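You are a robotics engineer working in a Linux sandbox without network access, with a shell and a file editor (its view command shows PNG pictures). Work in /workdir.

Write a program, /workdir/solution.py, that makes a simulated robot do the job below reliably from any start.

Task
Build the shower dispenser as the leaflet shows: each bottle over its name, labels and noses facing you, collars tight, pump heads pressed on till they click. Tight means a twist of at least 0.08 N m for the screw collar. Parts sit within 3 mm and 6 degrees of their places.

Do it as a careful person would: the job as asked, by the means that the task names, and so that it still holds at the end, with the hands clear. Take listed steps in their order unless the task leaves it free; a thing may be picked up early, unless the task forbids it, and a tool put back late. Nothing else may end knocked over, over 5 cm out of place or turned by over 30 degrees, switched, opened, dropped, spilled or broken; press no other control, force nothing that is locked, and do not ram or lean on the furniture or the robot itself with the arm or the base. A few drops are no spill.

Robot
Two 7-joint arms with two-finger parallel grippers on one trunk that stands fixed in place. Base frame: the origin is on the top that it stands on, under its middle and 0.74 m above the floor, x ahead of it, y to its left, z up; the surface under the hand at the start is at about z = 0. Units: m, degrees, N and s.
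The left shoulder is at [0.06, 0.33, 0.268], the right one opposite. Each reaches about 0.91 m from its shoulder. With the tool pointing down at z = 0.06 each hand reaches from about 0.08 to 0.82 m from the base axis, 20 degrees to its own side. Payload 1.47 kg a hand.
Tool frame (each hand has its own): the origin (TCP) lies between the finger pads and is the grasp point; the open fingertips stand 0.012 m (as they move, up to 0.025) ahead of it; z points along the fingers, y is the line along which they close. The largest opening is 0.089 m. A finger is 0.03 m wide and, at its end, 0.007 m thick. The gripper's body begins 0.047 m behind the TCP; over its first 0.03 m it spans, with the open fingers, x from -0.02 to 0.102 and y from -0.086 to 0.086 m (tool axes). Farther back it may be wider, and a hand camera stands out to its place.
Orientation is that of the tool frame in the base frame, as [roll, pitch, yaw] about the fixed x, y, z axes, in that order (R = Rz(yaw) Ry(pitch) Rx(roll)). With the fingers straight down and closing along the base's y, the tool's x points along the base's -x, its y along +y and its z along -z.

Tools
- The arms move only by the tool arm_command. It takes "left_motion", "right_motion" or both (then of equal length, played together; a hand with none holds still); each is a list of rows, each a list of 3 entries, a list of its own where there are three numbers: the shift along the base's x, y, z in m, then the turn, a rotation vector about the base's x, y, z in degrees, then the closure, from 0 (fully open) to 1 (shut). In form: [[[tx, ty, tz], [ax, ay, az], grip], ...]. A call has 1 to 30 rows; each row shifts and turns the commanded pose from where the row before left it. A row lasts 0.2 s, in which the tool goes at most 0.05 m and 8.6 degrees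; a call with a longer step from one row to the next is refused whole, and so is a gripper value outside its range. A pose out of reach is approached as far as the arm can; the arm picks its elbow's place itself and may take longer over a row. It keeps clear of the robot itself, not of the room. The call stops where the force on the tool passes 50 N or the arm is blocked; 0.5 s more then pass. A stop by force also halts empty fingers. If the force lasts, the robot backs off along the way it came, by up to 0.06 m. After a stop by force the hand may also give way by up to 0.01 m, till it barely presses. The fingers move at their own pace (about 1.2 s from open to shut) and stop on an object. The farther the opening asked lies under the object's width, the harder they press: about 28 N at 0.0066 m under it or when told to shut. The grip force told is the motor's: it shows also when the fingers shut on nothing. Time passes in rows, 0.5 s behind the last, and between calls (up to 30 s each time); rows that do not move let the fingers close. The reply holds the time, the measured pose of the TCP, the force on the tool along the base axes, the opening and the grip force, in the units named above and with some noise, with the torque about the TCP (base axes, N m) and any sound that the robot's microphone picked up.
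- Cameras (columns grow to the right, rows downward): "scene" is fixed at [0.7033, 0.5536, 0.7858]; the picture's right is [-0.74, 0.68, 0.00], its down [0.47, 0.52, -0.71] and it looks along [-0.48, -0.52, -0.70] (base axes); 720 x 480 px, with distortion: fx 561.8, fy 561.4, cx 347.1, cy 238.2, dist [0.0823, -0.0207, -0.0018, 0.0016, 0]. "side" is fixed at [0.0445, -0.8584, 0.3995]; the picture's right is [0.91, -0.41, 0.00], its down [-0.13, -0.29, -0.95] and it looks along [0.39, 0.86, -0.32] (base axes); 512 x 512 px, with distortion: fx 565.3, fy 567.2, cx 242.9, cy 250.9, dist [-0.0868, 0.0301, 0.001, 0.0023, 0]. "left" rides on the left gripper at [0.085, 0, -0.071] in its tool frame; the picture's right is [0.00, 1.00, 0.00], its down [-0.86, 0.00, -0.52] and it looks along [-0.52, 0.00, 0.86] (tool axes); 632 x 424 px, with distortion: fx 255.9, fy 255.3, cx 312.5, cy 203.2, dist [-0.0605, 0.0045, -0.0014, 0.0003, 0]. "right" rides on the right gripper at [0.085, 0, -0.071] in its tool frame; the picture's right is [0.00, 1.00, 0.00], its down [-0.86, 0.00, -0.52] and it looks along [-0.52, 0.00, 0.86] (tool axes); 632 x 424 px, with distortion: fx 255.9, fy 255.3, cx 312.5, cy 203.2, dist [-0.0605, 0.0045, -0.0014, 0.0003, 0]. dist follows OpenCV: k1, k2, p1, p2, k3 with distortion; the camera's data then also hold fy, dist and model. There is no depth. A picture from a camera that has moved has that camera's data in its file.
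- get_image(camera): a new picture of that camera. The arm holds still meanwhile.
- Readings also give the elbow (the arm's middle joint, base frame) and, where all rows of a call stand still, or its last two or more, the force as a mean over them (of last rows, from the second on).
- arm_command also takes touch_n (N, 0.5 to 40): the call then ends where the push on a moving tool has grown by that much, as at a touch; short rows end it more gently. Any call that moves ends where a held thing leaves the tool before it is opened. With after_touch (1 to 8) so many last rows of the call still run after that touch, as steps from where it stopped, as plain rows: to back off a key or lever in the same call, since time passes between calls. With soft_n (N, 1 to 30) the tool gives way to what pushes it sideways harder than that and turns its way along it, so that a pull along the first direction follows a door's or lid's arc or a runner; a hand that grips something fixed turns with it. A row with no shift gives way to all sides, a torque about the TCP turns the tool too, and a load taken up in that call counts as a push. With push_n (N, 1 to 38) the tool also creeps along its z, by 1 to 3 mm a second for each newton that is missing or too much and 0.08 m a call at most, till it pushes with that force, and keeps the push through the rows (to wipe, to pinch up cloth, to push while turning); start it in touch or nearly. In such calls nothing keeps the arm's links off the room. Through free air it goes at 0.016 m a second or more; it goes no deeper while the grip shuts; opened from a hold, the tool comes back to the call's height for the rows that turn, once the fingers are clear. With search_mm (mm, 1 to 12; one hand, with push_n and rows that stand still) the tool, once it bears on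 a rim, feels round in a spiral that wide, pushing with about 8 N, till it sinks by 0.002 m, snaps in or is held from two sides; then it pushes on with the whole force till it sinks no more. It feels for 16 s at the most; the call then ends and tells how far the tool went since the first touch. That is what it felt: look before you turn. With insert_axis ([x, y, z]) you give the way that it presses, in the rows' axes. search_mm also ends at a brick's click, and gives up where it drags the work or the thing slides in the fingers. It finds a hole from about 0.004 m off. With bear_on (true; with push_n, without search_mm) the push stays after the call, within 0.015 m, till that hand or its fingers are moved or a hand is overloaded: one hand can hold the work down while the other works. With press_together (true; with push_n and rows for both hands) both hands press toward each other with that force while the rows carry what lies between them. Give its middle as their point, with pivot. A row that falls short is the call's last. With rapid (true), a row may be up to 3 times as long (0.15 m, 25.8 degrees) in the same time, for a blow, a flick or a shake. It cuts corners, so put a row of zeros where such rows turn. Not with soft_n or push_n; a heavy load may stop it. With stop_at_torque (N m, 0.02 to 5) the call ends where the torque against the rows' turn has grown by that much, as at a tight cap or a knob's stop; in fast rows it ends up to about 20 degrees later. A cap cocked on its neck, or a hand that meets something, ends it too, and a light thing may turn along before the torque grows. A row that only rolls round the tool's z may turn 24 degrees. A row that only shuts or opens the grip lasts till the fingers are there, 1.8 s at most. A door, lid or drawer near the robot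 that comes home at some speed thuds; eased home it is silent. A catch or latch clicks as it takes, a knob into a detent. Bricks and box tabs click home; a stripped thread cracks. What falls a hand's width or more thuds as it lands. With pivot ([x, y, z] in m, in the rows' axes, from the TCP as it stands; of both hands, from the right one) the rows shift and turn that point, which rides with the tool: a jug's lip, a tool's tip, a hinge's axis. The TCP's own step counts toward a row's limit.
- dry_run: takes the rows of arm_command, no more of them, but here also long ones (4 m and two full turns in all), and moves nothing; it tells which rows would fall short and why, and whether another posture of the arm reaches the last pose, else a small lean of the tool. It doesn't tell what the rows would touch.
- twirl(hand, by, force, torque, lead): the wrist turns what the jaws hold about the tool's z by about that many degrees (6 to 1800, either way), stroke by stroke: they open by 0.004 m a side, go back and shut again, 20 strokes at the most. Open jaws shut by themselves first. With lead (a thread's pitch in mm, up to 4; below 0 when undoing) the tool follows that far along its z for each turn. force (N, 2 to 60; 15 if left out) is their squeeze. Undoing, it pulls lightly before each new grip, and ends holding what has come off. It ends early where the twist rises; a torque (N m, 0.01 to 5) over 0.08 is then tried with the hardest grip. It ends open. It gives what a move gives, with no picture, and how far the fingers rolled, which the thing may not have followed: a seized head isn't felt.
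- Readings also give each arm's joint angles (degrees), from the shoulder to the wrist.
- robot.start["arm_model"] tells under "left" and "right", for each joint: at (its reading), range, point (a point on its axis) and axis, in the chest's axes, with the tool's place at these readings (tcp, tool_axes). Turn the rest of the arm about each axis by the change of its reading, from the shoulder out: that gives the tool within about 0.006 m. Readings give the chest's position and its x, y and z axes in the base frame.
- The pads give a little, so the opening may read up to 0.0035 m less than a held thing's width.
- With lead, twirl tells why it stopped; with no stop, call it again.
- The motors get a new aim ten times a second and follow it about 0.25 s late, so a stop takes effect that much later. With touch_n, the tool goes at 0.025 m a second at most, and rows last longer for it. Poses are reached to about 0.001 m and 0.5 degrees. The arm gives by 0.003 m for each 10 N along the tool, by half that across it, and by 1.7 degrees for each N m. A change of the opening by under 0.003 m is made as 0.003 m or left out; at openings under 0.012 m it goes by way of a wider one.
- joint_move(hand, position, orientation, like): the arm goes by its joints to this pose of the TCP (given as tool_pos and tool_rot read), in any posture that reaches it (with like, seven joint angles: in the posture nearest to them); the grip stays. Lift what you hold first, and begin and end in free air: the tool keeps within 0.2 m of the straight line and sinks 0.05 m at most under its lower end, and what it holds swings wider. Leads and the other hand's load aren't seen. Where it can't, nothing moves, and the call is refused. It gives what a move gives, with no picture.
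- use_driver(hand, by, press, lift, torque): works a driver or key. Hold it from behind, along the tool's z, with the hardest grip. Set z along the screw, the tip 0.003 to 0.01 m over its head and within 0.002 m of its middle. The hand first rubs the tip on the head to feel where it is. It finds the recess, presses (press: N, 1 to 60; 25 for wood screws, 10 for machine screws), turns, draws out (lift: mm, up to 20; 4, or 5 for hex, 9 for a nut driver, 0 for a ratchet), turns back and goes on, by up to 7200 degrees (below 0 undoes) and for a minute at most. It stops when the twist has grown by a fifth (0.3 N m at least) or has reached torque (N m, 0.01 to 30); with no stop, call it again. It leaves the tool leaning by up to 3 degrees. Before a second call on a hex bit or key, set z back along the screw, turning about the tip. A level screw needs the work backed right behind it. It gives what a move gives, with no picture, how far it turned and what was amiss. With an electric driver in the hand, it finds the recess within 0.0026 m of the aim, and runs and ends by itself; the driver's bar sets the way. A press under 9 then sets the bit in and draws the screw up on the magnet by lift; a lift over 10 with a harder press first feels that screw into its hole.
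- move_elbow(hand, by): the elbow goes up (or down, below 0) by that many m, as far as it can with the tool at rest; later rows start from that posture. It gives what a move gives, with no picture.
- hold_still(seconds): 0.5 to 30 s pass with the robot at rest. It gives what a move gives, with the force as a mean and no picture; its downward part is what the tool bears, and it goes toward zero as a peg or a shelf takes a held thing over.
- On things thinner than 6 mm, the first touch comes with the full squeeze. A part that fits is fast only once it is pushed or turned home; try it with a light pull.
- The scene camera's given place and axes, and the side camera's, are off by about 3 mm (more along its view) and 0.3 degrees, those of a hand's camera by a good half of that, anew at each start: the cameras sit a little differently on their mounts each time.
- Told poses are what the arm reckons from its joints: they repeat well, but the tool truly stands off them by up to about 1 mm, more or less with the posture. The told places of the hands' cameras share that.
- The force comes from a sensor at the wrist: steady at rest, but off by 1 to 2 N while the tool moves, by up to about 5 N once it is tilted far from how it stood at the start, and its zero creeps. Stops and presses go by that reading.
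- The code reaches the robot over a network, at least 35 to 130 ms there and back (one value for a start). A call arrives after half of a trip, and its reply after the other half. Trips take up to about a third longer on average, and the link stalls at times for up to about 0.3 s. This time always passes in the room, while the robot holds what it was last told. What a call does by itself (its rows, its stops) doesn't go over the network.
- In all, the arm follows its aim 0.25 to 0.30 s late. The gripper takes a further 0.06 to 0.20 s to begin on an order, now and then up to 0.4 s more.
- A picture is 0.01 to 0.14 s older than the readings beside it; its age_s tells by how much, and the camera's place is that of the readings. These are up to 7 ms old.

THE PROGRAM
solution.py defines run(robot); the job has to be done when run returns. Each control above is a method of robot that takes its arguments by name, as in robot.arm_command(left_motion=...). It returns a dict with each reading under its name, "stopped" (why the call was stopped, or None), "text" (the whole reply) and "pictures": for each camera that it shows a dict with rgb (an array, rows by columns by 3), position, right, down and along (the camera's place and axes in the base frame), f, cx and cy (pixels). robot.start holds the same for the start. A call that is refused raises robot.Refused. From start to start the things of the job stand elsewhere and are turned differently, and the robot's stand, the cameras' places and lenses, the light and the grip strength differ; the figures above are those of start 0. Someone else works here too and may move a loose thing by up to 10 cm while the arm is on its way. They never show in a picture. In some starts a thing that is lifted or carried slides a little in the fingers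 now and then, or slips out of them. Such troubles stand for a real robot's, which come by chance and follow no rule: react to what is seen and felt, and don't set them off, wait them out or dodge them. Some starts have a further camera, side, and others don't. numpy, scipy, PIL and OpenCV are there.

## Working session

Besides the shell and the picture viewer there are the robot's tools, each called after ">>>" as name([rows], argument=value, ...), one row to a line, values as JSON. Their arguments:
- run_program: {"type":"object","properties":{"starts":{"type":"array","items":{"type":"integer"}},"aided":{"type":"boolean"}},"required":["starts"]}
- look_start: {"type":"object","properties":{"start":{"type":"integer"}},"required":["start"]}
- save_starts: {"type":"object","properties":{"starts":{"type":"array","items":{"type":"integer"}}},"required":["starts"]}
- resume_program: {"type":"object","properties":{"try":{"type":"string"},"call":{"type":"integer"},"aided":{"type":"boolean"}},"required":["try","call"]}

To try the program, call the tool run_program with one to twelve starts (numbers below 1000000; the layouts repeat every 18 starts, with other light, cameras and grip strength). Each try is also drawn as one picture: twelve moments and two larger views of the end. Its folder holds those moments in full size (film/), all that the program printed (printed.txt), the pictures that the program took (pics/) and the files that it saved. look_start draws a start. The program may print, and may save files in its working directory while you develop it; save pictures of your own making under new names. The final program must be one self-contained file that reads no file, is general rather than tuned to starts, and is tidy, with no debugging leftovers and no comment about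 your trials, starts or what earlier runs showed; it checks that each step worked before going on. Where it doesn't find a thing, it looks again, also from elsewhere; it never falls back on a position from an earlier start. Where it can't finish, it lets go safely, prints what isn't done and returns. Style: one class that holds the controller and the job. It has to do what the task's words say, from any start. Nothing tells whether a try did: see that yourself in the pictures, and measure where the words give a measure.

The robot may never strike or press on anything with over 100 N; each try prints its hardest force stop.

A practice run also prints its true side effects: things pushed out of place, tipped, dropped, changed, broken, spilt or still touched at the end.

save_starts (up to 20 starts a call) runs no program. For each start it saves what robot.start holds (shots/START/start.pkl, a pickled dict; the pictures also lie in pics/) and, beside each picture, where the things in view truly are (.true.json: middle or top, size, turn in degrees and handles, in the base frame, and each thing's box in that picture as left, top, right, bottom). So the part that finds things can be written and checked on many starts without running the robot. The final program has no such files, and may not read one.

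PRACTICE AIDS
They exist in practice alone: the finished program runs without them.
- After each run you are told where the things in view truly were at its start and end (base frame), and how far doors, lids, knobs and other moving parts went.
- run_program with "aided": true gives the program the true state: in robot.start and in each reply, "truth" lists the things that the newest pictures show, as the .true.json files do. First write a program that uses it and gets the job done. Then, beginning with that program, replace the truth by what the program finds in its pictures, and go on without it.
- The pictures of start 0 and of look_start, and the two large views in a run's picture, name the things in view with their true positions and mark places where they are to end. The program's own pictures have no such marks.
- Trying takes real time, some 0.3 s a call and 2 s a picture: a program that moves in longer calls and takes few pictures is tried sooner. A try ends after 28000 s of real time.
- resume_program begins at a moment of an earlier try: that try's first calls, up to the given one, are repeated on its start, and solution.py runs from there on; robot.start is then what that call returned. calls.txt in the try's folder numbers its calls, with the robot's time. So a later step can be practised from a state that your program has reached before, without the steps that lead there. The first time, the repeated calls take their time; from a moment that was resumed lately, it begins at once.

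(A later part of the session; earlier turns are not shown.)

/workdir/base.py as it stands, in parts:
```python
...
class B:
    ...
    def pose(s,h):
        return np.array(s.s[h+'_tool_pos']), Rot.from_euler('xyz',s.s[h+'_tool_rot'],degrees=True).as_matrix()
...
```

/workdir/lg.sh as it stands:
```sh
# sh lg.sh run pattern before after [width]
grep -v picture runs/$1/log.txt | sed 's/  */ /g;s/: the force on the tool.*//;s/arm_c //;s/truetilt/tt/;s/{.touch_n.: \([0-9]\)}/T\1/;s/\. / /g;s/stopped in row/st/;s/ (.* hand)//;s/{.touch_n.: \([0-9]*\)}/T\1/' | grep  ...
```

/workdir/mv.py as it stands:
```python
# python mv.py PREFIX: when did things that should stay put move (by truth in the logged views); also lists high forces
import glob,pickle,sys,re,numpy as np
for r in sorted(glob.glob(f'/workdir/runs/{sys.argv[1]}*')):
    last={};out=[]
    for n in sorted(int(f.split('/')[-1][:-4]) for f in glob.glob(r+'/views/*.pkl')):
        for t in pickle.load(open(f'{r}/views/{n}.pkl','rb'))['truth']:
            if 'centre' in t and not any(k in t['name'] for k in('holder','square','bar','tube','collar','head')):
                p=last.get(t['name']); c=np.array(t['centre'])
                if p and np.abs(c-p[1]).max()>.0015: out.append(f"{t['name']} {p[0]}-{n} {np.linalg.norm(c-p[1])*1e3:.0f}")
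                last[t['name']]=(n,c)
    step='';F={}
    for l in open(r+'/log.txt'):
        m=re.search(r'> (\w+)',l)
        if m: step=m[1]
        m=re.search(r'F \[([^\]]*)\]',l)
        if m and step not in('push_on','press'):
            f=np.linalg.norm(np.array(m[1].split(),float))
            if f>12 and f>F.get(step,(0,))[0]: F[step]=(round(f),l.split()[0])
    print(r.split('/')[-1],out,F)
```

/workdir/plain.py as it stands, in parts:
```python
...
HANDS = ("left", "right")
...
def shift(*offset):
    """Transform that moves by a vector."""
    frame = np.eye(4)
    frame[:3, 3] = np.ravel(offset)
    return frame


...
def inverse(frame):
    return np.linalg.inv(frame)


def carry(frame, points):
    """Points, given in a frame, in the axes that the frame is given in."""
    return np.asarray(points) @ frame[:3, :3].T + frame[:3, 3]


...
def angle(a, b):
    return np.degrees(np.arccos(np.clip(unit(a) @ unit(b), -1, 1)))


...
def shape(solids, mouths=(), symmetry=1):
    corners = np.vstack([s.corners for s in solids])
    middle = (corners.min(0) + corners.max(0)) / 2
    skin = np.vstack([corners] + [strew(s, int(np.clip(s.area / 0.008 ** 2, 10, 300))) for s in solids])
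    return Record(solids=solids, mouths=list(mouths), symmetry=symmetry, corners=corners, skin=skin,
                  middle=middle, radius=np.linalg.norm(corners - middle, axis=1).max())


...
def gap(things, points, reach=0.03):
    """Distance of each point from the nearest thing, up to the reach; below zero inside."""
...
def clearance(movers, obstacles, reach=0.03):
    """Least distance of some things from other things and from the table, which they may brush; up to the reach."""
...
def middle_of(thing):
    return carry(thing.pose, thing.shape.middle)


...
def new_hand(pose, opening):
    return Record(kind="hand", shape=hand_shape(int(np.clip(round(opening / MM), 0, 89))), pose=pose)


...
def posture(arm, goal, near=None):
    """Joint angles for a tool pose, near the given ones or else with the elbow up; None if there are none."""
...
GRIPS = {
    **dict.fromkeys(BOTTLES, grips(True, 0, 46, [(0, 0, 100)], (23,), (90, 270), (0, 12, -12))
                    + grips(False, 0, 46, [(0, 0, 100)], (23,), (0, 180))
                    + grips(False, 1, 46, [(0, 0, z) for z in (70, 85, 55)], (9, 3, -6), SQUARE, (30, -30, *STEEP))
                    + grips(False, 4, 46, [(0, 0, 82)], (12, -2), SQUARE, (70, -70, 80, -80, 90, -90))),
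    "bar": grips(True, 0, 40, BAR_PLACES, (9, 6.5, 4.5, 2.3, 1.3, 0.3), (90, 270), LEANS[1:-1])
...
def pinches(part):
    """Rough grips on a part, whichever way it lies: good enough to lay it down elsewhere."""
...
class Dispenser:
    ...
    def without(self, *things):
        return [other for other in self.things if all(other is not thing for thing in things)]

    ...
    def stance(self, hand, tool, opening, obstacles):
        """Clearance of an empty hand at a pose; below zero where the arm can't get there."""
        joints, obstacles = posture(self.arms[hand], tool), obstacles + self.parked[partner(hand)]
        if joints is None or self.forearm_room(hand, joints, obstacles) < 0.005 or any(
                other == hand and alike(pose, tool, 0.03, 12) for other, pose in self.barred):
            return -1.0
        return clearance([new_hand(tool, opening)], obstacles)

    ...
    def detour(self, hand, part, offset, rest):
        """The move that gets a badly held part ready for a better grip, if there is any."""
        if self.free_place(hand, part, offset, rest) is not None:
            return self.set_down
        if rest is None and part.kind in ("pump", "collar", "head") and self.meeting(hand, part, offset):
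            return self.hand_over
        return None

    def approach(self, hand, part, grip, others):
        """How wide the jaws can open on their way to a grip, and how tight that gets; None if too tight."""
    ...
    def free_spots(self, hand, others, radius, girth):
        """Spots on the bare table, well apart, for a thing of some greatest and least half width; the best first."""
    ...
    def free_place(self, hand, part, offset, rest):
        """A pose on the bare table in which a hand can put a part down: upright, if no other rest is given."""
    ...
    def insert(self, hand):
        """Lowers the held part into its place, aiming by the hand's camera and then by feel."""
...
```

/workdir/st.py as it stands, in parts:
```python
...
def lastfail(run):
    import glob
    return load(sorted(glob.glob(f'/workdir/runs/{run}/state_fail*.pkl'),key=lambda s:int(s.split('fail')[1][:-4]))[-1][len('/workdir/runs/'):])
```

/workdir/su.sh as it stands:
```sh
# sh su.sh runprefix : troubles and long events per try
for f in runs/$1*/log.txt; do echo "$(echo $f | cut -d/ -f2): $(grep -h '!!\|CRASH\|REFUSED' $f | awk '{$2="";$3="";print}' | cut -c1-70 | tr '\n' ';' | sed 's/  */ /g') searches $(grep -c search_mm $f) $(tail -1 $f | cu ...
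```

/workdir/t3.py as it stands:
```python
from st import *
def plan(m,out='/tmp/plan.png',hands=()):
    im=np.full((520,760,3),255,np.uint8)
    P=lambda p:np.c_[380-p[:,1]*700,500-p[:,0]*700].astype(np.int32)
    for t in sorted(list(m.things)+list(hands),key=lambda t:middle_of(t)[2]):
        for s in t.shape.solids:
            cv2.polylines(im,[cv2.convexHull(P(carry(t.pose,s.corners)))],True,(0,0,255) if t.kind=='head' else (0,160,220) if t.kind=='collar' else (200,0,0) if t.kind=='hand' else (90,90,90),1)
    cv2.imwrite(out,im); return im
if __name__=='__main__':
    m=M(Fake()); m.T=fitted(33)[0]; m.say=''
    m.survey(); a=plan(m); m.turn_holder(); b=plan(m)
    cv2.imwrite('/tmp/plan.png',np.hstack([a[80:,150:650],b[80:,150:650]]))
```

>>> run_program(starts=[56,51,76,78,86,91,92,93,97,99,102,103], aided=true)

```text
start 56: the program ran to its end; ended at 1920 s after 839 calls; force stops 0; side effects: none; picture: runs/019_start56/film.png
truly, at the start (base frame, m): slate holder middle [0.262, -0.01, 0.068], turned -42.0 degrees; square green bottle middle [0.394, 0.261, 0.068], turned -129.0 degrees; square cream bottle middle [0.278, 0.205, 0.076], turned -22.0 degrees; square brown bottle middle [0.289, 0.315, 0.076], turned -84.0 degrees; locking bar middle [0.204, 0.306, 0.02], turned -84.0 degrees; dip-tube pump middle [0.34, -0.225, 0.088], turned -90.0 degrees; dip-tube pump middle [0.34, -0.28, 0.088], turned -90.0 degrees; dip-tube pump middle [0.34, -0.335, 0.088], turned -90.0 degrees; screw collar middle [0.27, -0.225, 0.019], turned -90.0 degrees; pump head middle [0.191, -0.221, 0.019], turned -73.0 degrees; screw collar middle [0.27, -0.28, 0.019], turned -90.0 degrees; pump head middle [0.202, -0.28, 0.019], turned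 -90.0 degrees; screw collar middle [0.264, -0.356, 0.019], turned -112.0 degrees; pump head middle [0.202, -0.335, 0.019], turned -90.0 degrees; dispenser leaflet middle [0.519, -0.052, 0.133], turned -90.0 degrees; pump board middle [0.27, -0.28, 0.065], turned -90.0 degrees
truly, at the end (base frame, m): slate holder middle [0.319, 0.004, 0.068], turned -90.0 degrees; square green bottle middle [0.319, 0.07, 0.082], turned -91.0 degrees; square cream bottle middle [0.318, 0.004, 0.082], turned -90.0 degrees; square brown bottle middle [0.318, -0.062, 0.082], turned -88.0 degrees; locking bar middle [0.319, 0.004, 0.125], turned 89.0 degrees; dip-tube pump middle [0.319, 0.07, 0.107], turned 26.0 degrees; dip-tube pump middle [0.318, 0.004, 0.107], turned 26.0 degrees; dip-tube pump middle [0.318, -0.063, 0.107], turned 122.0 degrees; screw collar middle [0.319, 0.07, 0.143], turned 137.0 degrees; pump head middle [0.303, 0.07, 0.184], turned -90.0 degrees; screw collar middle [0.318, 0.004, 0.143], turned -46.0 degrees; pump head middle [0.302, 0.004, 0.184], turned -90.0 degrees; screw collar middle [0.318, -0.062, 0.143], turned -67.0 degrees; pump head middle [0.302, -0.063, 0.184], turned -90.0 degrees; bottle board middle [0.249, 0.311, 0.008], turned -84.0 degrees; pump board middle [0.27, -0.28, 0.065], turned -90.0 degrees
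Trouble: the green slipped out of the left hand.
Trouble: the right hand didn't get hold of a collar.
Trouble: the left arm finds no free way.
The dispenser is built.

start 51: the program ran to its end; ended at 1788 s after 774 calls; force stops 0; side effects: none; picture: runs/019_start51/film.png
truly, at the start (base frame, m): slate holder middle [0.242, 0.046, 0.068], turned -89.0 degrees; square green bottle middle [0.379, 0.314, 0.068], turned 17.0 degrees; square cream bottle middle [0.385, 0.402, 0.068], turned 48.0 degrees; square brown bottle middle [0.326, 0.218, 0.076], turned 90.0 degrees; locking bar middle [0.215, 0.34, 0.02], turned -90.0 degrees; dip-tube pump middle [0.34, -0.175, 0.088], turned -90.0 degrees; dip-tube pump middle [0.34, -0.23, 0.088], turned -90.0 degrees; dip-tube pump middle [0.34, -0.285, 0.088], turned -90.0 degrees; screw collar middle [0.294, -0.142, 0.019], turned 157.0 degrees; pump head middle [0.201, -0.139, 0.019], turned -145.0 degrees; screw collar middle [0.376, -0.329, 0.016], turned 94.0 degrees; pump head middle [0.363, -0.125, 0.011], turned -98.0 degrees; screw collar middle [0.208, -0.253, 0.019], turned -102.0 degrees; pump head middle [0.228, -0.308, 0.019], turned -171.0 degrees; dispenser leaflet middle [0.511, 0.027, 0.133], turned -91.0 degrees; pump board middle [0.27, -0.23, 0.065], turned -90.0 degrees
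truly, at the end (base frame, m): slate holder middle [0.313, 0.047, 0.068], turned -90.0 degrees; square green bottle middle [0.313, 0.114, 0.082], turned -89.0 degrees; square cream bottle middle [0.313, 0.048, 0.082], turned -90.0 degrees; square brown bottle middle [0.314, -0.019, 0.082], turned -90.0 degrees; locking bar middle [0.313, 0.048, 0.125], turned 91.0 degrees; dip-tube pump middle [0.314, 0.114, 0.107], turned 173.0 degrees; dip-tube pump middle [0.313, 0.047, 0.107], turned 178.0 degrees; dip-tube pump middle [0.313, -0.019, 0.107], turned 19.0 degrees; screw collar middle [0.313, 0.114, 0.143], turned 165.0 degrees; pump head middle [0.298, 0.114, 0.184], turned -90.0 degrees; screw collar middle [0.314, -0.019, 0.143], turned 147.0 degrees; pump head middle [0.363, -0.125, 0.011], turned -98.0 degrees; screw collar middle [0.313, 0.048, 0.143], turned -170.0 degrees; pump head middle [0.298, 0.047, 0.184], turned -89.0 degrees; bottle board middle [0.26, 0.34, 0.008], turned -90.0 degrees
Trouble: there is no way to grip a head.
Trouble: there is no way to grip a head.
Trouble: there is no way to grip a head.
Trouble: there is no way to grip a head.
Trouble: there is no way to grip a head.
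Trouble: there is no way to grip a head.
Trouble: there is no way to grip a head.
Trouble: there is no way to grip a head.
Not fitted: head.

start 76: the program ran to its end; ended at 1694 s after 668 calls; force stops 0; side effects: none; picture: runs/019_start76/film.png
truly, at the start (base frame, m): slate holder middle [0.371, -0.07, 0.068], turned -77.0 degrees; square green bottle middle [0.377, 0.132, 0.076], turned 77.0 degrees; square cream bottle middle [0.457, 0.287, 0.023], turned -27.0 degrees; square brown bottle middle [0.442, 0.214, 0.068], turned 10.0 degrees; locking bar middle [0.265, 0.24, 0.02], turned -90.0 degrees; dip-tube pump middle [0.39, -0.275, 0.088], turned -90.0 degrees; dip-tube pump middle [0.39, -0.33, 0.088], turned -90.0 degrees; dip-tube pump middle [0.39, -0.385, 0.088], turned -90.0 degrees; screw collar middle [0.338, -0.245, 0.019], turned 77.0 degrees; pump head middle [0.265, -0.17, 0.011], turned 6.0 degrees; screw collar middle [0.32, -0.33, 0.019], turned -90.0 degrees; pump head middle [0.245, -0.351, 0.019], turned -117.0 degrees; screw collar middle [0.262, -0.436, 0.016], turned 163.0 degrees; pump head middle [0.17, -0.23, 0.011], turned -5.0 degrees; dispenser leaflet middle [0.571, -0.078, 0.133], turned -91.0 degrees; pump board middle [0.32, -0.33, 0.065], turned -90.0 degrees
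truly, at the end (base frame, m): slate holder middle [0.371, -0.055, 0.068], turned -90.0 degrees; square green bottle middle [0.371, 0.011, 0.082], turned -89.0 degrees; square cream bottle middle [0.372, -0.055, 0.082], turned -89.0 degrees; square brown bottle middle [0.371, -0.122, 0.082], turned -89.0 degrees; locking bar middle [0.371, -0.055, 0.125], turned -90.0 degrees; dip-tube pump middle [0.371, 0.01, 0.107], turned 40.0 degrees; dip-tube pump middle [0.371, -0.056, 0.107], turned -7.0 degrees; dip-tube pump middle [0.371, -0.121, 0.107], turned -38.0 degrees; screw collar middle [0.371, 0.011, 0.143], turned 106.0 degrees; pump head middle [0.355, 0.01, 0.184], turned -90.0 degrees; screw collar middle [0.372, -0.055, 0.143], turned -76.0 degrees; pump head middle [0.356, -0.056, 0.184], turned -90.0 degrees; screw collar middle [0.371, -0.122, 0.143], turned -103.0 degrees; pump head middle [0.355, -0.121, 0.184], turned -90.0 degrees; pump board middle [0.32, -0.33, 0.065], turned -90.0 degrees
Trouble: the cream slipped out of the left hand.
The dispenser is built.

start 78: the program ran to its end; ended at 1948 s after 911 calls; force stops 0; side effects: none; picture: runs/019_start78/film.png
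truly, at the start (base frame, m): slate holder middle [0.348, -0.059, 0.068], turned -11.0 degrees; square green bottle middle [0.382, 0.271, 0.076], turned -178.0 degrees; square cream bottle middle [0.483, 0.326, 0.068], turned 161.0 degrees; square brown bottle middle [0.514, 0.222, 0.023], turned -96.0 degrees; locking bar middle [0.315, 0.24, 0.02], turned -90.0 degrees; dip-tube pump middle [0.44, -0.275, 0.088], turned -90.0 degrees; dip-tube pump middle [0.44, -0.33, 0.088], turned -90.0 degrees; dip-tube pump middle [0.44, -0.385, 0.088], turned -90.0 degrees; screw collar middle [0.325, -0.224, 0.016], turned 40.0 degrees; pump head middle [0.302, -0.275, 0.019], turned -90.0 degrees; screw collar middle [0.37, -0.33, 0.019], turned -90.0 degrees; pump head middle [0.242, -0.33, 0.008], turned -99.0 degrees; screw collar middle [0.392, -0.432, 0.017], turned 128.0 degrees; pump head middle [0.289, -0.395, 0.019], turned -177.0 degrees; dispenser leaflet middle [0.609, -0.076, 0.133], turned -92.0 degrees; pump board middle [0.37, -0.33, 0.065], turned -90.0 degrees
truly, at the end (base frame, m): slate holder middle [0.4, -0.044, 0.068], turned -90.0 degrees; square green bottle middle [0.4, 0.022, 0.082], turned -91.0 degrees; square cream bottle middle [0.401, -0.044, 0.082], turned -90.0 degrees; square brown bottle middle [0.4, -0.111, 0.082], turned -90.0 degrees; locking bar middle [0.4, -0.045, 0.125], turned -90.0 degrees; dip-tube pump middle [0.4, 0.021, 0.107], turned -8.0 degrees; dip-tube pump middle [0.401, -0.043, 0.107], turned 23.0 degrees; dip-tube pump middle [0.4, -0.11, 0.107], turned 34.0 degrees; screw collar middle [0.4, 0.022, 0.143], turned -40.0 degrees; pump head middle [0.384, 0.021, 0.184], turned -90.0 degrees; screw collar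 middle [0.401, -0.044, 0.143], turned -134.0 degrees; pump head middle [0.385, -0.11, 0.184], turned -90.0 degrees; screw collar middle [0.4, -0.111, 0.143], turned -84.0 degrees; pump head middle [0.385, -0.043, 0.183], turned -91.0 degrees; pump board middle [0.37, -0.33, 0.065], turned -90.0 degrees
Trouble: the left hand didn't get hold of a head.
Trouble: the left hand didn't get hold of a head.
Trouble: the left hand didn't get hold of a head.
Trouble: the left hand didn't get hold of a head.
Trouble: the left hand didn't get hold of a head.
Trouble: the left hand didn't get hold of a head.
The dispenser is built.

start 86: the program ran to its end; ended at 901 s after 417 calls; force stops 0; side effects: none; picture: runs/019_start86/film.png
truly, at the start (base frame, m): slate holder middle [0.361, -0.016, 0.068], turned 172.0 degrees; square green bottle middle [0.507, 0.246, 0.062], turned 89.0 degrees; square cream bottle middle [0.49, 0.426, 0.068], turned -25.0 degrees; square brown bottle middle [0.507, 0.358, 0.023], turned 25.0 degrees; locking bar middle [0.313, 0.33, 0.02], turned -90.0 degrees; dip-tube pump middle [0.44, -0.175, 0.088], turned -90.0 degrees; dip-tube pump middle [0.44, -0.23, 0.088], turned -90.0 degrees; dip-tube pump middle [0.44, -0.285, 0.088], turned -90.0 degrees; screw collar middle [0.391, -0.157, 0.019], turned 19.0 degrees; pump head middle [0.302, -0.175, 0.019], turned -90.0 degrees; screw collar middle [0.37, -0.23, 0.019], turned -90.0 degrees; pump head middle [0.291, -0.23, 0.019], turned 19.0 degrees; screw collar middle [0.379, -0.29, 0.019], turned 100.0 degrees; pump head middle [0.303, -0.322, 0.019], turned 98.0 degrees; pump board middle [0.37, -0.23, 0.065], turned -90.0 degrees; dispenser leaflet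 middle [0.605, 0.04, 0.133], turned -90.0 degrees
truly, at the end (base frame, m): slate holder middle [0.346, 0.06, 0.068], turned -89.0 degrees; square green bottle middle [0.345, 0.126, 0.082], turned -90.0 degrees; square cream bottle middle [0.346, 0.06, 0.082], turned -90.0 degrees; square brown bottle middle [0.161, -0.03, 0.023], turned -55.0 degrees; locking bar middle [0.313, 0.33, 0.02], turned -90.0 degrees; dip-tube pump middle [0.44, -0.175, 0.088], turned -90.0 degrees; dip-tube pump middle [0.44, -0.23, 0.088], turned -90.0 degrees; dip-tube pump middle [0.44, -0.285, 0.088], turned -90.0 degrees; screw collar middle [0.391, -0.157, 0.019], turned 19.0 degrees; pump head middle [0.302, -0.175, 0.019], turned -90.0 degrees; screw collar middle [0.37, -0.23, 0.019], turned -90.0 degrees; pump head middle [0.291, -0.23, 0.019], turned 19.0 degrees; screw collar middle [0.379, -0.29, 0.019], turned 100.0 degrees; pump head middle [0.303, -0.322, 0.019], turned 98.0 degrees
Trouble: the brown slipped out of the left hand.
Trouble: there is no way to grip a green or cream or brown.
Trouble: there is no way to grip a green or cream or brown.
Trouble: there is no way to grip a green or cream or brown.
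Trouble: there is no way to grip a green or cream or brown.
Trouble: there is no way to grip a green or cream or brown.
Trouble: there is no way to grip a green or cream or brown.
Trouble: there is no way to grip a green or cream or brown.
Not fitted: bottle, bar, pump, pump, pump, collar, collar, collar, head, head, head.

start 91: the program ran to its end; ended at 1532 s after 604 calls; force stops 0; side effects: none; picture: runs/019_start91/film.png
truly, at the start (base frame, m): slate holder middle [0.281, 0.089, 0.068], turned -86.0 degrees; square green bottle middle [0.384, 0.456, 0.068], turned 43.0 degrees; square cream bottle middle [0.3, 0.475, 0.076], turned -90.0 degrees; square brown bottle middle [0.316, 0.294, 0.076], turned 107.0 degrees; locking bar middle [0.215, 0.39, 0.02], turned -90.0 degrees; dip-tube pump middle [0.34, -0.125, 0.088], turned -90.0 degrees; dip-tube pump middle [0.34, -0.18, 0.088], turned -90.0 degrees; dip-tube pump middle [0.34, -0.235, 0.088], turned -90.0 degrees; screw collar middle [0.262, -0.076, 0.016], turned 171.0 degrees; pump head middle [0.202, -0.125, 0.019], turned -90.0 degrees; screw collar middle [0.27, -0.18, 0.019], turned -90.0 degrees; pump head middle [0.191, -0.06, 0.01], turned 173.0 degrees; screw collar middle [0.278, -0.267, 0.019], turned 14.0 degrees; pump head middle [0.182, -0.244, 0.019], turned 142.0 degrees; dispenser leaflet middle [0.504, 0.066, 0.133], turned -87.0 degrees; pump board middle [0.27, -0.18, 0.065], turned -90.0 degrees
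truly, at the end (base frame, m): slate holder middle [0.306, 0.09, 0.068], turned -90.0 degrees; square green bottle middle [0.306, 0.156, 0.082], turned -90.0 degrees; square cream bottle middle [0.306, 0.09, 0.082], turned -89.0 degrees; square brown bottle middle [0.306, 0.023, 0.082], turned -90.0 degrees; locking bar middle [0.306, 0.09, 0.125], turned 90.0 degrees; dip-tube pump middle [0.307, 0.156, 0.107], turned -175.0 degrees; dip-tube pump middle [0.306, 0.09, 0.107], turned 22.0 degrees; dip-tube pump middle [0.306, 0.024, 0.107], turned -65.0 degrees; screw collar middle [0.306, 0.023, 0.143], turned -176.0 degrees; pump head middle [0.29, 0.089, 0.184], turned -89.0 degrees; screw collar middle [0.306, 0.156, 0.143], turned -43.0 degrees; pump head middle [0.291, 0.156, 0.184], turned -90.0 degrees; screw collar middle [0.306, 0.09, 0.143], turned 6.0 degrees; pump head middle [0.291, 0.024, 0.184], turned -89.0 degrees; bottle board middle [0.26, 0.39, 0.008], turned -90.0 degrees
The dispenser is built.

start 92: the program ran to its end; ended at 2007 s after 794 calls; force stops 0; side effects: none; picture: runs/019_start92/film.png
truly, at the start (base frame, m): slate holder middle [0.262, -0.01, 0.068], turned -42.0 degrees; square green bottle middle [0.394, 0.261, 0.068], turned -129.0 degrees; square cream bottle middle [0.278, 0.205, 0.076], turned -22.0 degrees; square brown bottle middle [0.289, 0.315, 0.076], turned -84.0 degrees; locking bar middle [0.204, 0.306, 0.02], turned -84.0 degrees; dip-tube pump middle [0.34, -0.225, 0.088], turned -90.0 degrees; dip-tube pump middle [0.34, -0.28, 0.088], turned -90.0 degrees; dip-tube pump middle [0.34, -0.335, 0.088], turned -90.0 degrees; screw collar middle [0.27, -0.225, 0.019],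 turned -90.0 degrees; pump head middle [0.191, -0.221, 0.019], turned -73.0 degrees; screw collar middle [0.27, -0.28, 0.019], turned -90.0 degrees; pump head middle [0.202, -0.28, 0.019], turned -90.0 degrees; screw collar middle [0.264, -0.356, 0.019], turned -112.0 degrees; pump head middle [0.202, -0.335, 0.019], turned -90.0 degrees; dispenser leaflet middle [0.519, -0.052, 0.133], turned -90.0 degrees; pump board middle [0.27, -0.28, 0.065], turned -90.0 degrees
truly, at the end (base frame, m): slate holder middle [0.364, -0.043, 0.068], turned -89.0 degrees; square green bottle middle [0.363, 0.023, 0.082], turned -90.0 degrees; square cream bottle middle [0.363, -0.043, 0.082], turned -89.0 degrees; square brown bottle middle [0.365, -0.108, 0.082], turned -90.0 degrees; locking bar middle [0.363, -0.043, 0.125], turned -89.0 degrees; dip-tube pump middle [0.363, 0.023, 0.107], turned -54.0 degrees; dip-tube pump middle [0.363, -0.043, 0.107], turned 174.0 degrees; dip-tube pump middle [0.365, -0.108, 0.107], turned -18.0 degrees; screw collar middle [0.363, 0.023, 0.143], turned 36.0 degrees; pump head middle [0.347, 0.022, 0.184], turned -89.0 degrees; screw collar middle [0.363, -0.043, 0.143], turned -136.0 degrees; pump head middle [0.35, -0.108, 0.184], turned -89.0 degrees; screw collar middle [0.365, -0.108, 0.143], turned -6.0 degrees; pump head middle [0.347, -0.043, 0.184], turned -90.0 degrees; bottle board middle [0.249, 0.311, 0.008], turned -84.0 degrees; pump board middle [0.266, -0.276, 0.065], turned -91.0 degrees
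Trouble: the holder isn't where it was.
Trouble: the cream slipped out of the left hand.
The dispenser is built.

start 93: the program ran to its end; ended at 1484 s after 638 calls; force stops 0; side effects: none; picture: runs/019_start93/film.png
truly, at the start (base frame, m): slate holder middle [0.253, 0.003, 0.068], turned -85.0 degrees; square green bottle middle [0.291, 0.3, 0.076], turned -23.0 degrees; square cream bottle middle [0.286, 0.379, 0.076], turned 149.0 degrees; square brown bottle middle [0.393, 0.349, 0.068], turned 125.0 degrees; locking bar middle [0.215, 0.29, 0.02], turned -90.0 degrees; dip-tube pump middle [0.34, -0.225, 0.088], turned -90.0 degrees; dip-tube pump middle [0.34, -0.28, 0.088], turned -90.0 degrees; dip-tube pump middle [0.34, -0.335, 0.088], turned -90.0 degrees; screw collar middle [0.266, -0.179, 0.017], turned -151.0 degrees; pump head middle [0.202, -0.225, 0.019], turned -90.0 degrees; screw collar middle [0.27, -0.28, 0.019], turned -90.0 degrees; pump head middle [0.202, -0.28, 0.019], turned -90.0 degrees; screw collar middle [0.281, -0.334, 0.019], turned 57.0 degrees; pump head middle [0.176, -0.362, 0.019], turned -99.0 degrees; dispenser leaflet middle [0.506, -0.012, 0.133], turned -93.0 degrees; pump board middle [0.27, -0.28, 0.065], turned -90.0 degrees
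truly, at the end (base frame, m): slate holder middle [0.297, 0.018, 0.068], turned -90.0 degrees; square green bottle middle [0.297, 0.083, 0.082], turned -90.0 degrees; square cream bottle middle [0.298, 0.018, 0.082], turned -90.0 degrees; square brown bottle middle [0.298, -0.047, 0.082], turned -90.0 degrees; locking bar middle [0.297, 0.018, 0.125], turned -90.0 degrees; dip-tube pump middle [0.297, 0.082, 0.107], turned -19.0 degrees; dip-tube pump middle [0.298, 0.017, 0.107], turned 102.0 degrees; dip-tube pump middle [0.297, -0.048, 0.107], turned -2.0 degrees; screw collar middle [0.298, -0.047, 0.143], turned -76.0 degrees; pump head middle [0.282, 0.082, 0.184], turned -90.0 degrees; screw collar middle [0.297, 0.083, 0.143], turned 151.0 degrees; pump head middle [0.281, -0.048, 0.184], turned -90.0 degrees; screw collar middle [0.298, 0.018, 0.143], turned 14.0 degrees; pump head middle [0.282, 0.017, 0.184], turned -90.0 degrees; pump board middle [0.27, -0.28, 0.065], turned -90.0 degrees
The dispenser is built.

start 97: the program ran to its end; ended at 1595 s after 698 calls; force stops 0; side effects: none; picture: runs/019_start97/film.png
truly, at the start (base frame, m): slate holder middle [0.305, 0.047, 0.068], turned 100.0 degrees; square green bottle middle [0.327, 0.233, 0.076], turned 102.0 degrees; square cream bottle middle [0.3, 0.425, 0.076], turned -90.0 degrees; square brown bottle middle [0.395, 0.311, 0.068], turned -64.0 degrees; locking bar middle [0.215, 0.34, 0.02], turned -90.0 degrees; dip-tube pump middle [0.34, -0.175, 0.088], turned -90.0 degrees; dip-tube pump middle [0.34, -0.23, 0.088], turned -90.0 degrees; dip-tube pump middle [0.34, -0.285, 0.088], turned -90.0 degrees; screw collar middle [0.27, -0.175, 0.019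], turned -90.0 degrees; pump head middle [0.195, -0.158, 0.019], turned -79.0 degrees; screw collar middle [0.27, -0.23, 0.019], turned -90.0 degrees; pump head middle [0.202, -0.23, 0.019], turned -90.0 degrees; screw collar middle [0.291, -0.301, 0.019], turned -30.0 degrees; pump head middle [0.202, -0.285, 0.019], turned -90.0 degrees; pump board middle [0.27, -0.23, 0.065], turned -90.0 degrees; dispenser leaflet middle [0.512, 0.006, 0.133], turned -90.0 degrees
truly, at the end (base frame, m): slate holder middle [0.319, 0.046, 0.068], turned -90.0 degrees; square green bottle middle [0.321, 0.113, 0.082], turned -90.0 degrees; square cream bottle middle [0.319, 0.046, 0.082], turned -89.0 degrees; square brown bottle middle [0.32, -0.02, 0.082], turned -90.0 degrees; locking bar middle [0.319, 0.046, 0.125], turned -90.0 degrees; dip-tube pump middle [0.321, 0.112, 0.107], turned -8.0 degrees; dip-tube pump middle [0.319, 0.047, 0.107], turned 7.0 degrees; dip-tube pump middle [0.32, -0.02, 0.107], turned -170.0 degrees; screw collar middle [0.321, 0.113, 0.143], turned -42.0 degrees; pump head middle [0.305, 0.112, 0.183], turned -89.0 degrees; screw collar middle [0.319, 0.046, 0.143], turned -41.0 degrees; pump head middle [0.303, 0.047, 0.184], turned -90.0 degrees; screw collar middle [0.32, -0.02, 0.143], turned 13.0 degrees; pump head middle [0.304, -0.02, 0.184], turned -91.0 degrees; bottle board middle [0.26, 0.34, 0.008], turned -90.0 degrees
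The dispenser is built.

start 99: the program ran to its end; ended at 1370 s after 569 calls; force stops 0; side effects: none; picture: runs/019_start99/film.png
truly, at the start (base frame, m): slate holder middle [0.35, -0.001, 0.068], turned -169.0 degrees; square green bottle middle [0.486, 0.242, 0.068], turned -113.0 degrees; square cream bottle middle [0.411, 0.147, 0.076], turned 34.0 degrees; square brown bottle middle [0.413, 0.33, 0.076], turned 102.0 degrees; locking bar middle [0.315, 0.24, 0.02], turned -90.0 degrees; dip-tube pump middle [0.44, -0.275, 0.088], turned -90.0 degrees; dip-tube pump middle [0.44, -0.33, 0.088], turned -90.0 degrees; dip-tube pump middle [0.44, -0.385, 0.088], turned -90.0 degrees; screw collar middle [0.37, -0.275, 0.019], turned -90.0 degrees; pump head middle [0.302, -0.275, 0.019], turned -90.0 degrees; screw collar middle [0.342, -0.379, 0.019], turned -114.0 degrees; pump head middle [0.302, -0.33, 0.019], turned -90.0 degrees; screw collar middle [0.276, -0.408, 0.019], turned -63.0 degrees; pump head middle [0.285, -0.21, 0.01], turned 167.0 degrees; bottle board middle [0.36, 0.24, 0.008], turned -90.0 degrees; dispenser leaflet middle [0.615, -0.085, 0.133], turned -88.0 degrees
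truly, at the end (base frame, m): slate holder middle [0.409, -0.06, 0.068], turned -90.0 degrees; square green bottle middle [0.41, 0.006, 0.082], turned -90.0 degrees; square cream bottle middle [0.408, -0.06, 0.082], turned -90.0 degrees; square brown bottle middle [0.409, -0.126, 0.082], turned -90.0 degrees; locking bar middle [0.409, -0.061, 0.125], turned -90.0 degrees; dip-tube pump middle [0.41, 0.006, 0.107], turned 110.0 degrees; dip-tube pump middle [0.408, -0.061, 0.107], turned 19.0 degrees; dip-tube pump middle [0.409, -0.126, 0.107], turned -2.0 degrees; screw collar middle [0.41, 0.006, 0.143], turned -80.0 degrees; pump head middle [0.393, -0.061, 0.184], turned -91.0 degrees; screw collar middle [0.408, -0.06, 0.143], turned -87.0 degrees; pump head middle [0.394, -0.126, 0.184], turned -91.0 degrees; screw collar middle [0.409, -0.126, 0.143], turned 7.0 degrees; pump head middle [0.395, 0.006, 0.184], turned -90.0 degrees; pump board middle [0.37, -0.33, 0.065], turned -90.0 degrees
The dispenser is built.

start 102: the program ran to its end; ended at 1429 s after 613 calls; force stops 0; side effects: none; picture: runs/019_start102/film.png
truly, at the start (base frame, m): slate holder middle [0.354, -0.097, 0.068], turned 37.0 degrees; square green bottle middle [0.469, 0.083, 0.068], turned 176.0 degrees; square cream bottle middle [0.386, 0.256, 0.076], turned 16.0 degrees; square brown bottle middle [0.369, 0.159, 0.076], turned 96.0 degrees; locking bar middle [0.301, 0.18, 0.02], turned -86.0 degrees; dip-tube pump middle [0.44, -0.325, 0.088], turned -90.0 degrees; dip-tube pump middle [0.44, -0.38, 0.088], turned -90.0 degrees; dip-tube pump middle [0.44, -0.435, 0.088], turned -90.0 degrees; screw collar middle [0.366, -0.247, 0.011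], turned 91.0 degrees; pump head middle [0.375, -0.314, 0.019], turned -148.0 degrees; screw collar middle [0.37, -0.38, 0.019], turned -90.0 degrees; pump head middle [0.262, -0.313, 0.011], turned 177.0 degrees; screw collar middle [0.387, -0.464, 0.019], turned -58.0 degrees; pump head middle [0.301, -0.533, 0.011], turned -86.0 degrees; pump board middle [0.37, -0.38, 0.065], turned -90.0 degrees; yellow t-shirt middle [0.606, -0.541, 0.031], its own corners (two of the hem, then the upper outer ends) [[0.574, -0.553, 0.009], [0.6, -0.56, 0.001], [0.664, -0.628, 0.001], [0.579, -0.442, 0.002]], the middle of its top edge [0.65, -0.525, 0.002], 22% lying open
truly, at the end (base frame, m): slate holder middle [0.208, -0.063, 0.068], turned -90.0 degrees; square green bottle middle [0.209, 0.003, 0.082], turned -90.0 degrees; square cream bottle middle [0.209, -0.062, 0.082], turned -90.0 degrees; square brown bottle middle [0.21, -0.129, 0.082], turned -89.0 degrees; locking bar middle [0.209, -0.063, 0.125], turned -89.0 degrees; dip-tube pump middle [0.209, 0.003, 0.107], turned 174.0 degrees; dip-tube pump middle [0.209, -0.063, 0.107], turned -9.0 degrees; dip-tube pump middle [0.209, -0.129, 0.107], turned -19.0 degrees; screw collar middle [0.209, 0.003, 0.143], turned 172.0 degrees; pump head middle [0.193, -0.063, 0.184], turned -89.0 degrees; screw collar middle [0.209, -0.062, 0.143], turned -90.0 degrees; pump head middle [0.193, 0.003, 0.184], turned -90.0 degrees; screw collar middle [0.21, -0.129, 0.143], turned -60.0 degrees; pump head middle [0.194, -0.129, 0.184], turned -90.0 degrees; pump board middle [0.37, -0.38, 0.065], turned -90.0 degrees
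Trouble: the holder isn't where it was.
The dispenser is built.

start 103: the program ran to its end; ended at 1458 s after 647 calls; force stops 0; side effects: none; picture: runs/019_start103/film.png
truly, at the start (base frame, m): slate holder middle [0.337, 0.086, 0.068], turned 141.0 degrees; square green bottle middle [0.472, 0.28, 0.068], turned 35.0 degrees; square cream bottle middle [0.482, 0.352, 0.068], turned 88.0 degrees; square brown bottle middle [0.42, 0.423, 0.076], turned 170.0 degrees; locking bar middle [0.315, 0.39, 0.02], turned -90.0 degrees; dip-tube pump middle [0.44, -0.125, 0.088], turned -90.0 degrees; dip-tube pump middle [0.44, -0.18, 0.088], turned -90.0 degrees; dip-tube pump middle [0.44, -0.235, 0.088], turned -90.0 degrees; screw collar middle [0.311, -0.079, 0.018], turned 93.0 degrees; pump head middle [0.368, -0.087, 0.019], turned -149.0 degrees; screw collar middle [0.39, -0.182, 0.019], turned -14.0 degrees; pump head middle [0.294, -0.329, 0.011], turned -95.0 degrees; screw collar middle [0.362, -0.254, 0.019], turned 171.0 degrees; pump head middle [0.273, -0.205, 0.019], turned 178.0 degrees; pump board middle [0.37, -0.18, 0.065], turned -90.0 degrees; dispenser leaflet middle [0.623, 0.03, 0.133], turned -89.0 degrees
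truly, at the end (base frame, m): slate holder middle [0.337, 0.118, 0.068], turned -90.0 degrees; square green bottle middle [0.337, 0.184, 0.082], turned -90.0 degrees; square cream bottle middle [0.338, 0.118, 0.082], turned -89.0 degrees; square brown bottle middle [0.338, 0.051, 0.082], turned -89.0 degrees; locking bar middle [0.337, 0.118, 0.125], turned -90.0 degrees; dip-tube pump middle [0.337, 0.183, 0.107], turned -8.0 degrees; dip-tube pump middle [0.338, 0.117, 0.107], turned -13.0 degrees; dip-tube pump middle [0.338, 0.052, 0.107], turned -179.0 degrees; screw collar middle [0.338, 0.051, 0.143], turned 5.0 degrees; pump head middle [0.322, 0.183, 0.184], turned -89.0 degrees; screw collar middle [0.337, 0.184, 0.143], turned 6.0 degrees; pump head middle [0.322, 0.052, 0.183], turned -90.0 degrees; screw collar middle [0.338, 0.118, 0.143], turned 38.0 degrees; pump head middle [0.322, 0.117, 0.184], turned -90.0 degrees; bottle board middle [0.36, 0.39, 0.008], turned -90.0 degrees
The dispenser is built.
```

```bash
cd /workdir; sh su.sh 019 | cut -c1-170 | head -50; python mv.py 019; grep -c OFFSET runs/019_*/log.txt
```

```text
019_start102: 40 slide_holder the holder isn't where it was; searches 0  613  1429 END real 2385 cpu 268
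019_start103: 574 joint_move it found no way there; nothing moved; searches 1  647  1458 END real 2426 cpu 229
019_start51: 561 do_step there is no way to grip a head;592 do_step there is no way to grip a head;622 do_step there is no way to grip a head;652 do_step there is no way 
019_start56: 158 insert the green slipped out of the left hand;512 take the right hand didn't get hold of a collar;548 joint_move it found no way there; nothing moved;550
019_start76: 140 set_down the cream slipped out of the left hand; searches 0  668  1694 END real 2741 cpu 234
019_start78: 655 hand_over the left hand didn't get hold of a head;691 hand_over the left hand didn't get hold of a head;727 hand_over the left hand didn't get hold of a 
019_start86: 205 insert the brown slipped out of the left hand;235 do_step there is no way to grip a green or cream or brown;265 do_step there is no way to grip a green o
019_start91:  searches 0  604  1532 END real 2565 cpu 199
019_start92: 121 insert the holder isn't where it was;123 survey the cream slipped out of the left hand;262 joint_move it found no way there; nothing moved;503 joint_move
019_start93: 353 joint_move it found no way there; nothing moved; searches 0  638  1484 END real 2479 cpu 264
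019_start97: 429 joint_move it found no way there; nothing moved;430 joint_move it found no way there; nothing moved; searches 0  698  1595 END real 2768 cpu 326
019_start99:  searches 0  569  1370 END real 2287 cpu 205
019_start102 [] {}
019_start103 [] {}
019_start51 ['yellow t-shirt 402-438 4'] {'slide_holder': (17, '60')}
019_start56 [] {'slide_holder': (16, '70')}
019_start76 ['orange towel 183-191 32'] {}
019_start78 [] {'slide_holder': (12, '83'), 'aim_nose': (29, '618')}
019_start86 [] {'slide_holder': (12, '60')}
019_start91 ['yellow t-shirt 385-387 5', 'yellow t-shirt 387-556 4'] {'slide_holder': (15, '50')}
019_start92 ['pump board 585-592 6'] {}
019_start93 [] {'slide_holder': (15, '64')}
019_start97 [] {'slide_holder': (15, '69'), 'aim_nose': (29, '566')}
019_start99 [] {'slide_holder': (14, '53')}
runs/019_start102/log.txt:0
runs/019_start103/log.txt:0
runs/019_start51/log.txt:0
runs/019_start56/log.txt:0
runs/019_start76/log.txt:0
runs/019_start78/log.txt:0
runs/019_start86/log.txt:0
runs/019_start91/log.txt:3
runs/019_start92/log.txt:3
runs/019_start93/log.txt:0
runs/019_start97/log.txt:0
runs/019_start99/log.txt:0
```

```bash
cd /workdir && cat > w3.py <<'EOF'
import sys; sys.path.insert(0,'/workdir')
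from st import *
from t3 import plan
import collections
def why3(m,part,verbose=0):
  others=m.without(part); print('part',part.kind,middle_of(part)*1e3,'z',part.pose[:3,2]*10,'x',part.pose[:3,0]*10)
  for hand in HANDS:
    C=collections.Counter()
    for grip in GRIPS[part.kind]+pinches(part):
        tool=part.pose@grip.frame; tag='P' if grip.rest is not None else 'F' if grip.final else 'N'
        if angle(tool[:3,2],-Z)>=(62 if grip.rest is None else 70): continue
        shut=new_hand(tool,grip.width+.002); skin=carry(tool,shut.shape.skin)
        if skin[:,2].min()<.0005: r='table'
        elif min(gap([part],skin).min(),gap([shut],carry(part.pose,part.shape.skin)).min())<0: r='self'
        elif clearance([shut],others)<.002: r='hits '+min(others,key=lambda o:clearance([shut],[o])).kind
        elif posture(m.arms[hand],tool) is None: r='ik'
        elif m.stance(hand,tool,grip.width,others)==-1: r='forearm'
        elif m.stance(hand,tool,grip.width,others)<.002: r='closed'
        elif m.stance(hand,tool@shift(0,0,-.07),grip.width+.02,m.things)<.004: r='back'
        elif not m.approach(hand,part,grip,others): r='open'
        elif C[tag+'nodetour']>3 or not m.detour(hand,part,inverse(grip.frame),grip.rest): r='nodetour'
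        else: r='OK'
        C[tag+r]+=1
    print(' ',hand,dict(sorted(C.items())))
if __name__=='__main__':
    m=lastfail(sys.argv[1])
    for part in [t for t in m.things if t.kind==sys.argv[2] and t.slot is None]: part.failures=0; why3(m,part)
    plan(m)
EOF
timeout 250 python w3.py 019_start51 head; cp /tmp/plan.png /tmp/p1.png; timeout 250 python w3.py 019_start86 brown; python -c "
import cv2,numpy as np
cv2.imwrite('/tmp/plan.png',np.hstack([cv2.imread('/tmp/p1.png'),cv2.imread('/tmp/plan.png')]))"
```

```text
part head [ 363.6 -124.6    9.9] z [-0.  0. 10.] x [-1.4 -9.9  0. ]
  left {'Fhits bar': 4, 'Fhits leaflet': 30, 'Fhits pump board': 70, 'Ftable': 8, 'Nhits bar': 26, 'Nhits brown': 2, 'Nhits holder': 8, 'Nhits leaflet': 151, 'Nhits pump board': 245, 'Nself': 98, 'Ntable': 130, 'Phits bar': 21, 'Phits holder': 5, 'Phits leaflet': 48, 'Phits pump board': 91, 'Pself': 29, 'Ptable': 514}
  right {'Fhits bar': 4, 'Fhits leaflet': 30, 'Fhits pump board': 70, 'Ftable': 8, 'Nhits bar': 26, 'Nhits brown': 2, 'Nhits holder': 8, 'Nhits leaflet': 151, 'Nhits pump board': 245, 'Nself': 98, 'Ntable': 130, 'Phits bar': 21, 'Phits holder': 5, 'Phits leaflet': 48, 'Phits pump board': 91, 'Pself': 29, 'Ptable': 514}
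part brown [160.7 -29.8  22.1] z [-8.2 -5.7  0. ] x [ 5.7 -8.2 -0.2]
  left {'Nhits mast': 48, 'Ntable': 18, 'Pback': 7, 'Phits cream': 8, 'Phits holder': 1, 'Phits mast': 54, 'Pnodetour': 80, 'Pself': 34, 'Ptable': 6}
  right {'Nhits mast': 48, 'Ntable': 18, 'Pback': 7, 'Phits cream': 8, 'Phits holder': 1, 'Phits mast': 54, 'Pnodetour': 80, 'Pself': 34, 'Ptable': 6}
```

View /tmp/plan.png

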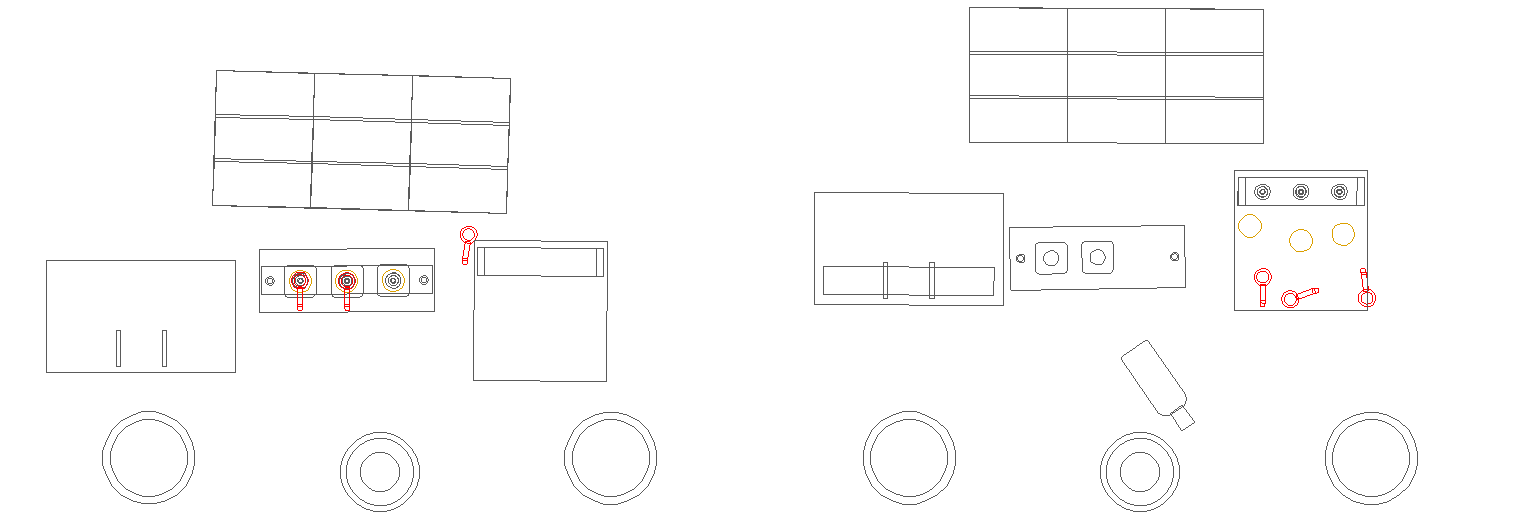

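```bash
cd /workdir && grep -n "make_room\|study\|way_to_grip\|> take\|set_down\|slide_holder" runs/019_start51/log.txt | head -14 | cut -c1-170; echo; sh lg.sh 019_start86 "slipped" 22 0 170 1
```

```text
60:  37    95 > make_room
61:  37    95  > study head [ 364.4 -125.1   10.1] y-98.2 t3.2 q0.67
71:  46   136  < study cpu3 head [ 363.6 -124.6   10. ] y-98.4 t0.0 q0.66 ERR [ 0.6  0.4 -1. ] dy-0.4 truetilt 0 
72:  46   136  < way_to_grip cpu10 
73:  46   136 > slide_holder
101:  69   205 > make_room
102:  69   205  > study head [ 363.6 -124.6   10. ] y-98.4 t0.0 q0.66
112:  78   243  < study cpu2 head [ 363.6 -124.6   10.2] y-98.2 t0.0 q0.65 ERR [ 0.6  0.4 -0.8] dy-0.2 truetilt 0 
113:  78   243  < way_to_grip cpu9 
115:  78   243  > study brown [326.7 218.5  74.2] y90.7 t0.2 q0.71
125:  86   276  < study cpu3 brown [326.7 217.5  72.5] y90.1 t0.0 q0.59 ERR [ 0.7 -0.5 -3.5] dy0.1 truetilt 0 
126:  86   276  < way_to_grip cpu0 way(left fin=True open=0.070 cost=0.0 dir=[  0.   0. -10.])
127:  86   276  > take brown [326.7 217.5  72.5] y90.1 t0.0 q0.59 way(left fin=True open=0.070 cost=0.0 dir=[  0.   0. -10.])
156: 106   319  > study green [380.5 314.8  66.4] y-73.1 t0.4 q0.66

 187 452  l p [233.5 17.6 117.6] F [-1.1 1.5 -0.2] o 56.0 
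 187 452 > study brown [220.1 84.5 66.6] y100.3 t0.3 q0.60
 188 456  l p [232.8 17.4 330.7] F [-0.9 1.3 -0.2] o 56.0 
 189 457  l p [232.8 17.5 330.6] F [-0.9 1.2 -0.2] o 88.7 
 190 458  l p [260.9 17.8 370.1] F [-1.1 1.6 -0.4] o 88.7 
 191 462  joint l p [179.5 107.5 177.6] F [-0.1 -0.5 0.4] o 88.7 
 193 466  joint l p [243.7 43.6 178 ] F [-0.7 0.1 0.3] o 88.7 
 195 469  joint l p [220.1 130.2 178.1] F [-0.2 -0.4 0.3] o 88.7 
 196 469 < read_label cpu0 brown [220.7 83.6 66.9] y-79.6 t0.0 q0.61 ERR [ 0.7 0.6 -1.1] dy0.4 tt 0 True
 196 469 < study cpu3 brown [220.7 83.6 66.9] y-79.6 t0.0 q0.61 ERR [ 0.7 0.6 -1.1] dy0.4 tt 0 
 196 469 < way_to_grip cpu0 way(left fin=True open=0.070 cost=0.0 dir=[ 0 0 -10.])
 196 469 > take brown [220.7 83.6 66.9] y-79.6 t0.0 q0.61 way(left fin=True open=0.070 cost=0.0 dir=[ 0 0 -10.])
 197 473  l p [219.9 130.4 178.3] F [-0.5 -0.5 0.2] o 70.0 
 198 475  joint l p [220.7 83.4 169.2] F [-0.6 0.1 0.5] o 70.0 
 199 475 < measure d [-0.1 0.3 -0 ] [ 0 0 -0.] q0.62 brown [220.5 83.8 66.9] y-79.6 t0.0 q0.61 ERR [ 0.5 0.8 -1.1] dy0.4 tt 0
 200 476  l p [219.9 84.5 159.4] F [-0.4 -0.1 0.5] o 70.0 
 201 482  l T5 p [220.4 84.3 99.9] F [-0.4 -0.1 0.3] o 70.0 
 202 484  l p [220.4 84.4 100 ] F [-0.5 0 0.6] o 46.0 
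 203 486  l p [220.1 85 111.5] F [-0.5 -0.1 -0.1] o 46.0 
 203 486 > insert left
 204 487  l p [220.3 84.6 151.5] F [-0.6 -0.1 -0.2] o 46.0 
 205 488  joint l p [310.4 12 280.3] F [-0.8 -0.2 1.2] o 6.0 stopped: the held thing left the tool; the commanded pose is now the measured 
 205 488 !! insert the brown slipped out of the left hand
```

```bash
cd /workdir && grep "way_to_grip" runs/019_start86/log.txt | tail -3; cat > /tmp/q6.py <<'EOF'
import sys; sys.path.insert(0,'/workdir')
from st import *
m=lastfail('019_start86')
part=[t for t in m.things if t.kind=='brown'][0]; part.failures=0; others=m.without(part); print(m.sides)
n=0
for grip in pinches(part):
    for hand in HANDS:
        if angle((part.pose@grip.frame)[:3,2],-Z)<70 and m.approach(hand,part,grip,others):
            n+=1
            if n%12: continue
            rest=grip.rest; off=inverse(grip.frame)
            lack=0.0015 - clearance([new_hand(rest @ inverse(off), 0.024)], [])
            radius = np.linalg.norm(carry(rest, part.shape.corners)[:, :2], axis=1).max()
            t0=time.time(); p=m.free_place(hand,part,off,rest)
            print(hand,grip.contact[2,3],round(lack,4),round(radius,3),[s[:2]*1e3 for s in m.free_spots(hand,others,radius,radius)],p is not None,round(time.time()-t0,1))
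EOF
timeout 250 python /tmp/q6.py
```

```text
 355   772  < way_to_grip cpu6 
 385   832  < way_to_grip cpu5 
 415   887  < way_to_grip cpu5 
[np.float64(-0.5550000000000002), np.float64(0.6400000000000001)]
right 0.055 -0.0251 0.135 [] False 0.0
right 0.055 -0.0285 0.135 [] False 0.0
right 0.035 -0.0085 0.135 [] False 0.0
right 0.035 -0.0211 0.135 [] False 0.0
right 0.035 -0.0285 0.135 [] False 0.0
right 0.035 -0.0242 0.135 [] False 0.0
right 0.075 -0.0061 0.135 [] False 0.0
right 0.075 -0.0173 0.135 [] False 0.0
right 0.018000000000000002 -0.012 0.135 [] False 0.0
right 0.018000000000000002 -0.0211 0.135 [] False 0.0
right 0.018000000000000002 -0.0285 0.135 [] False 0.0
right 0.09 -0.0061 0.135 [] False 0.0
right 0.09 -0.0243 0.135 [] False 0.0
```

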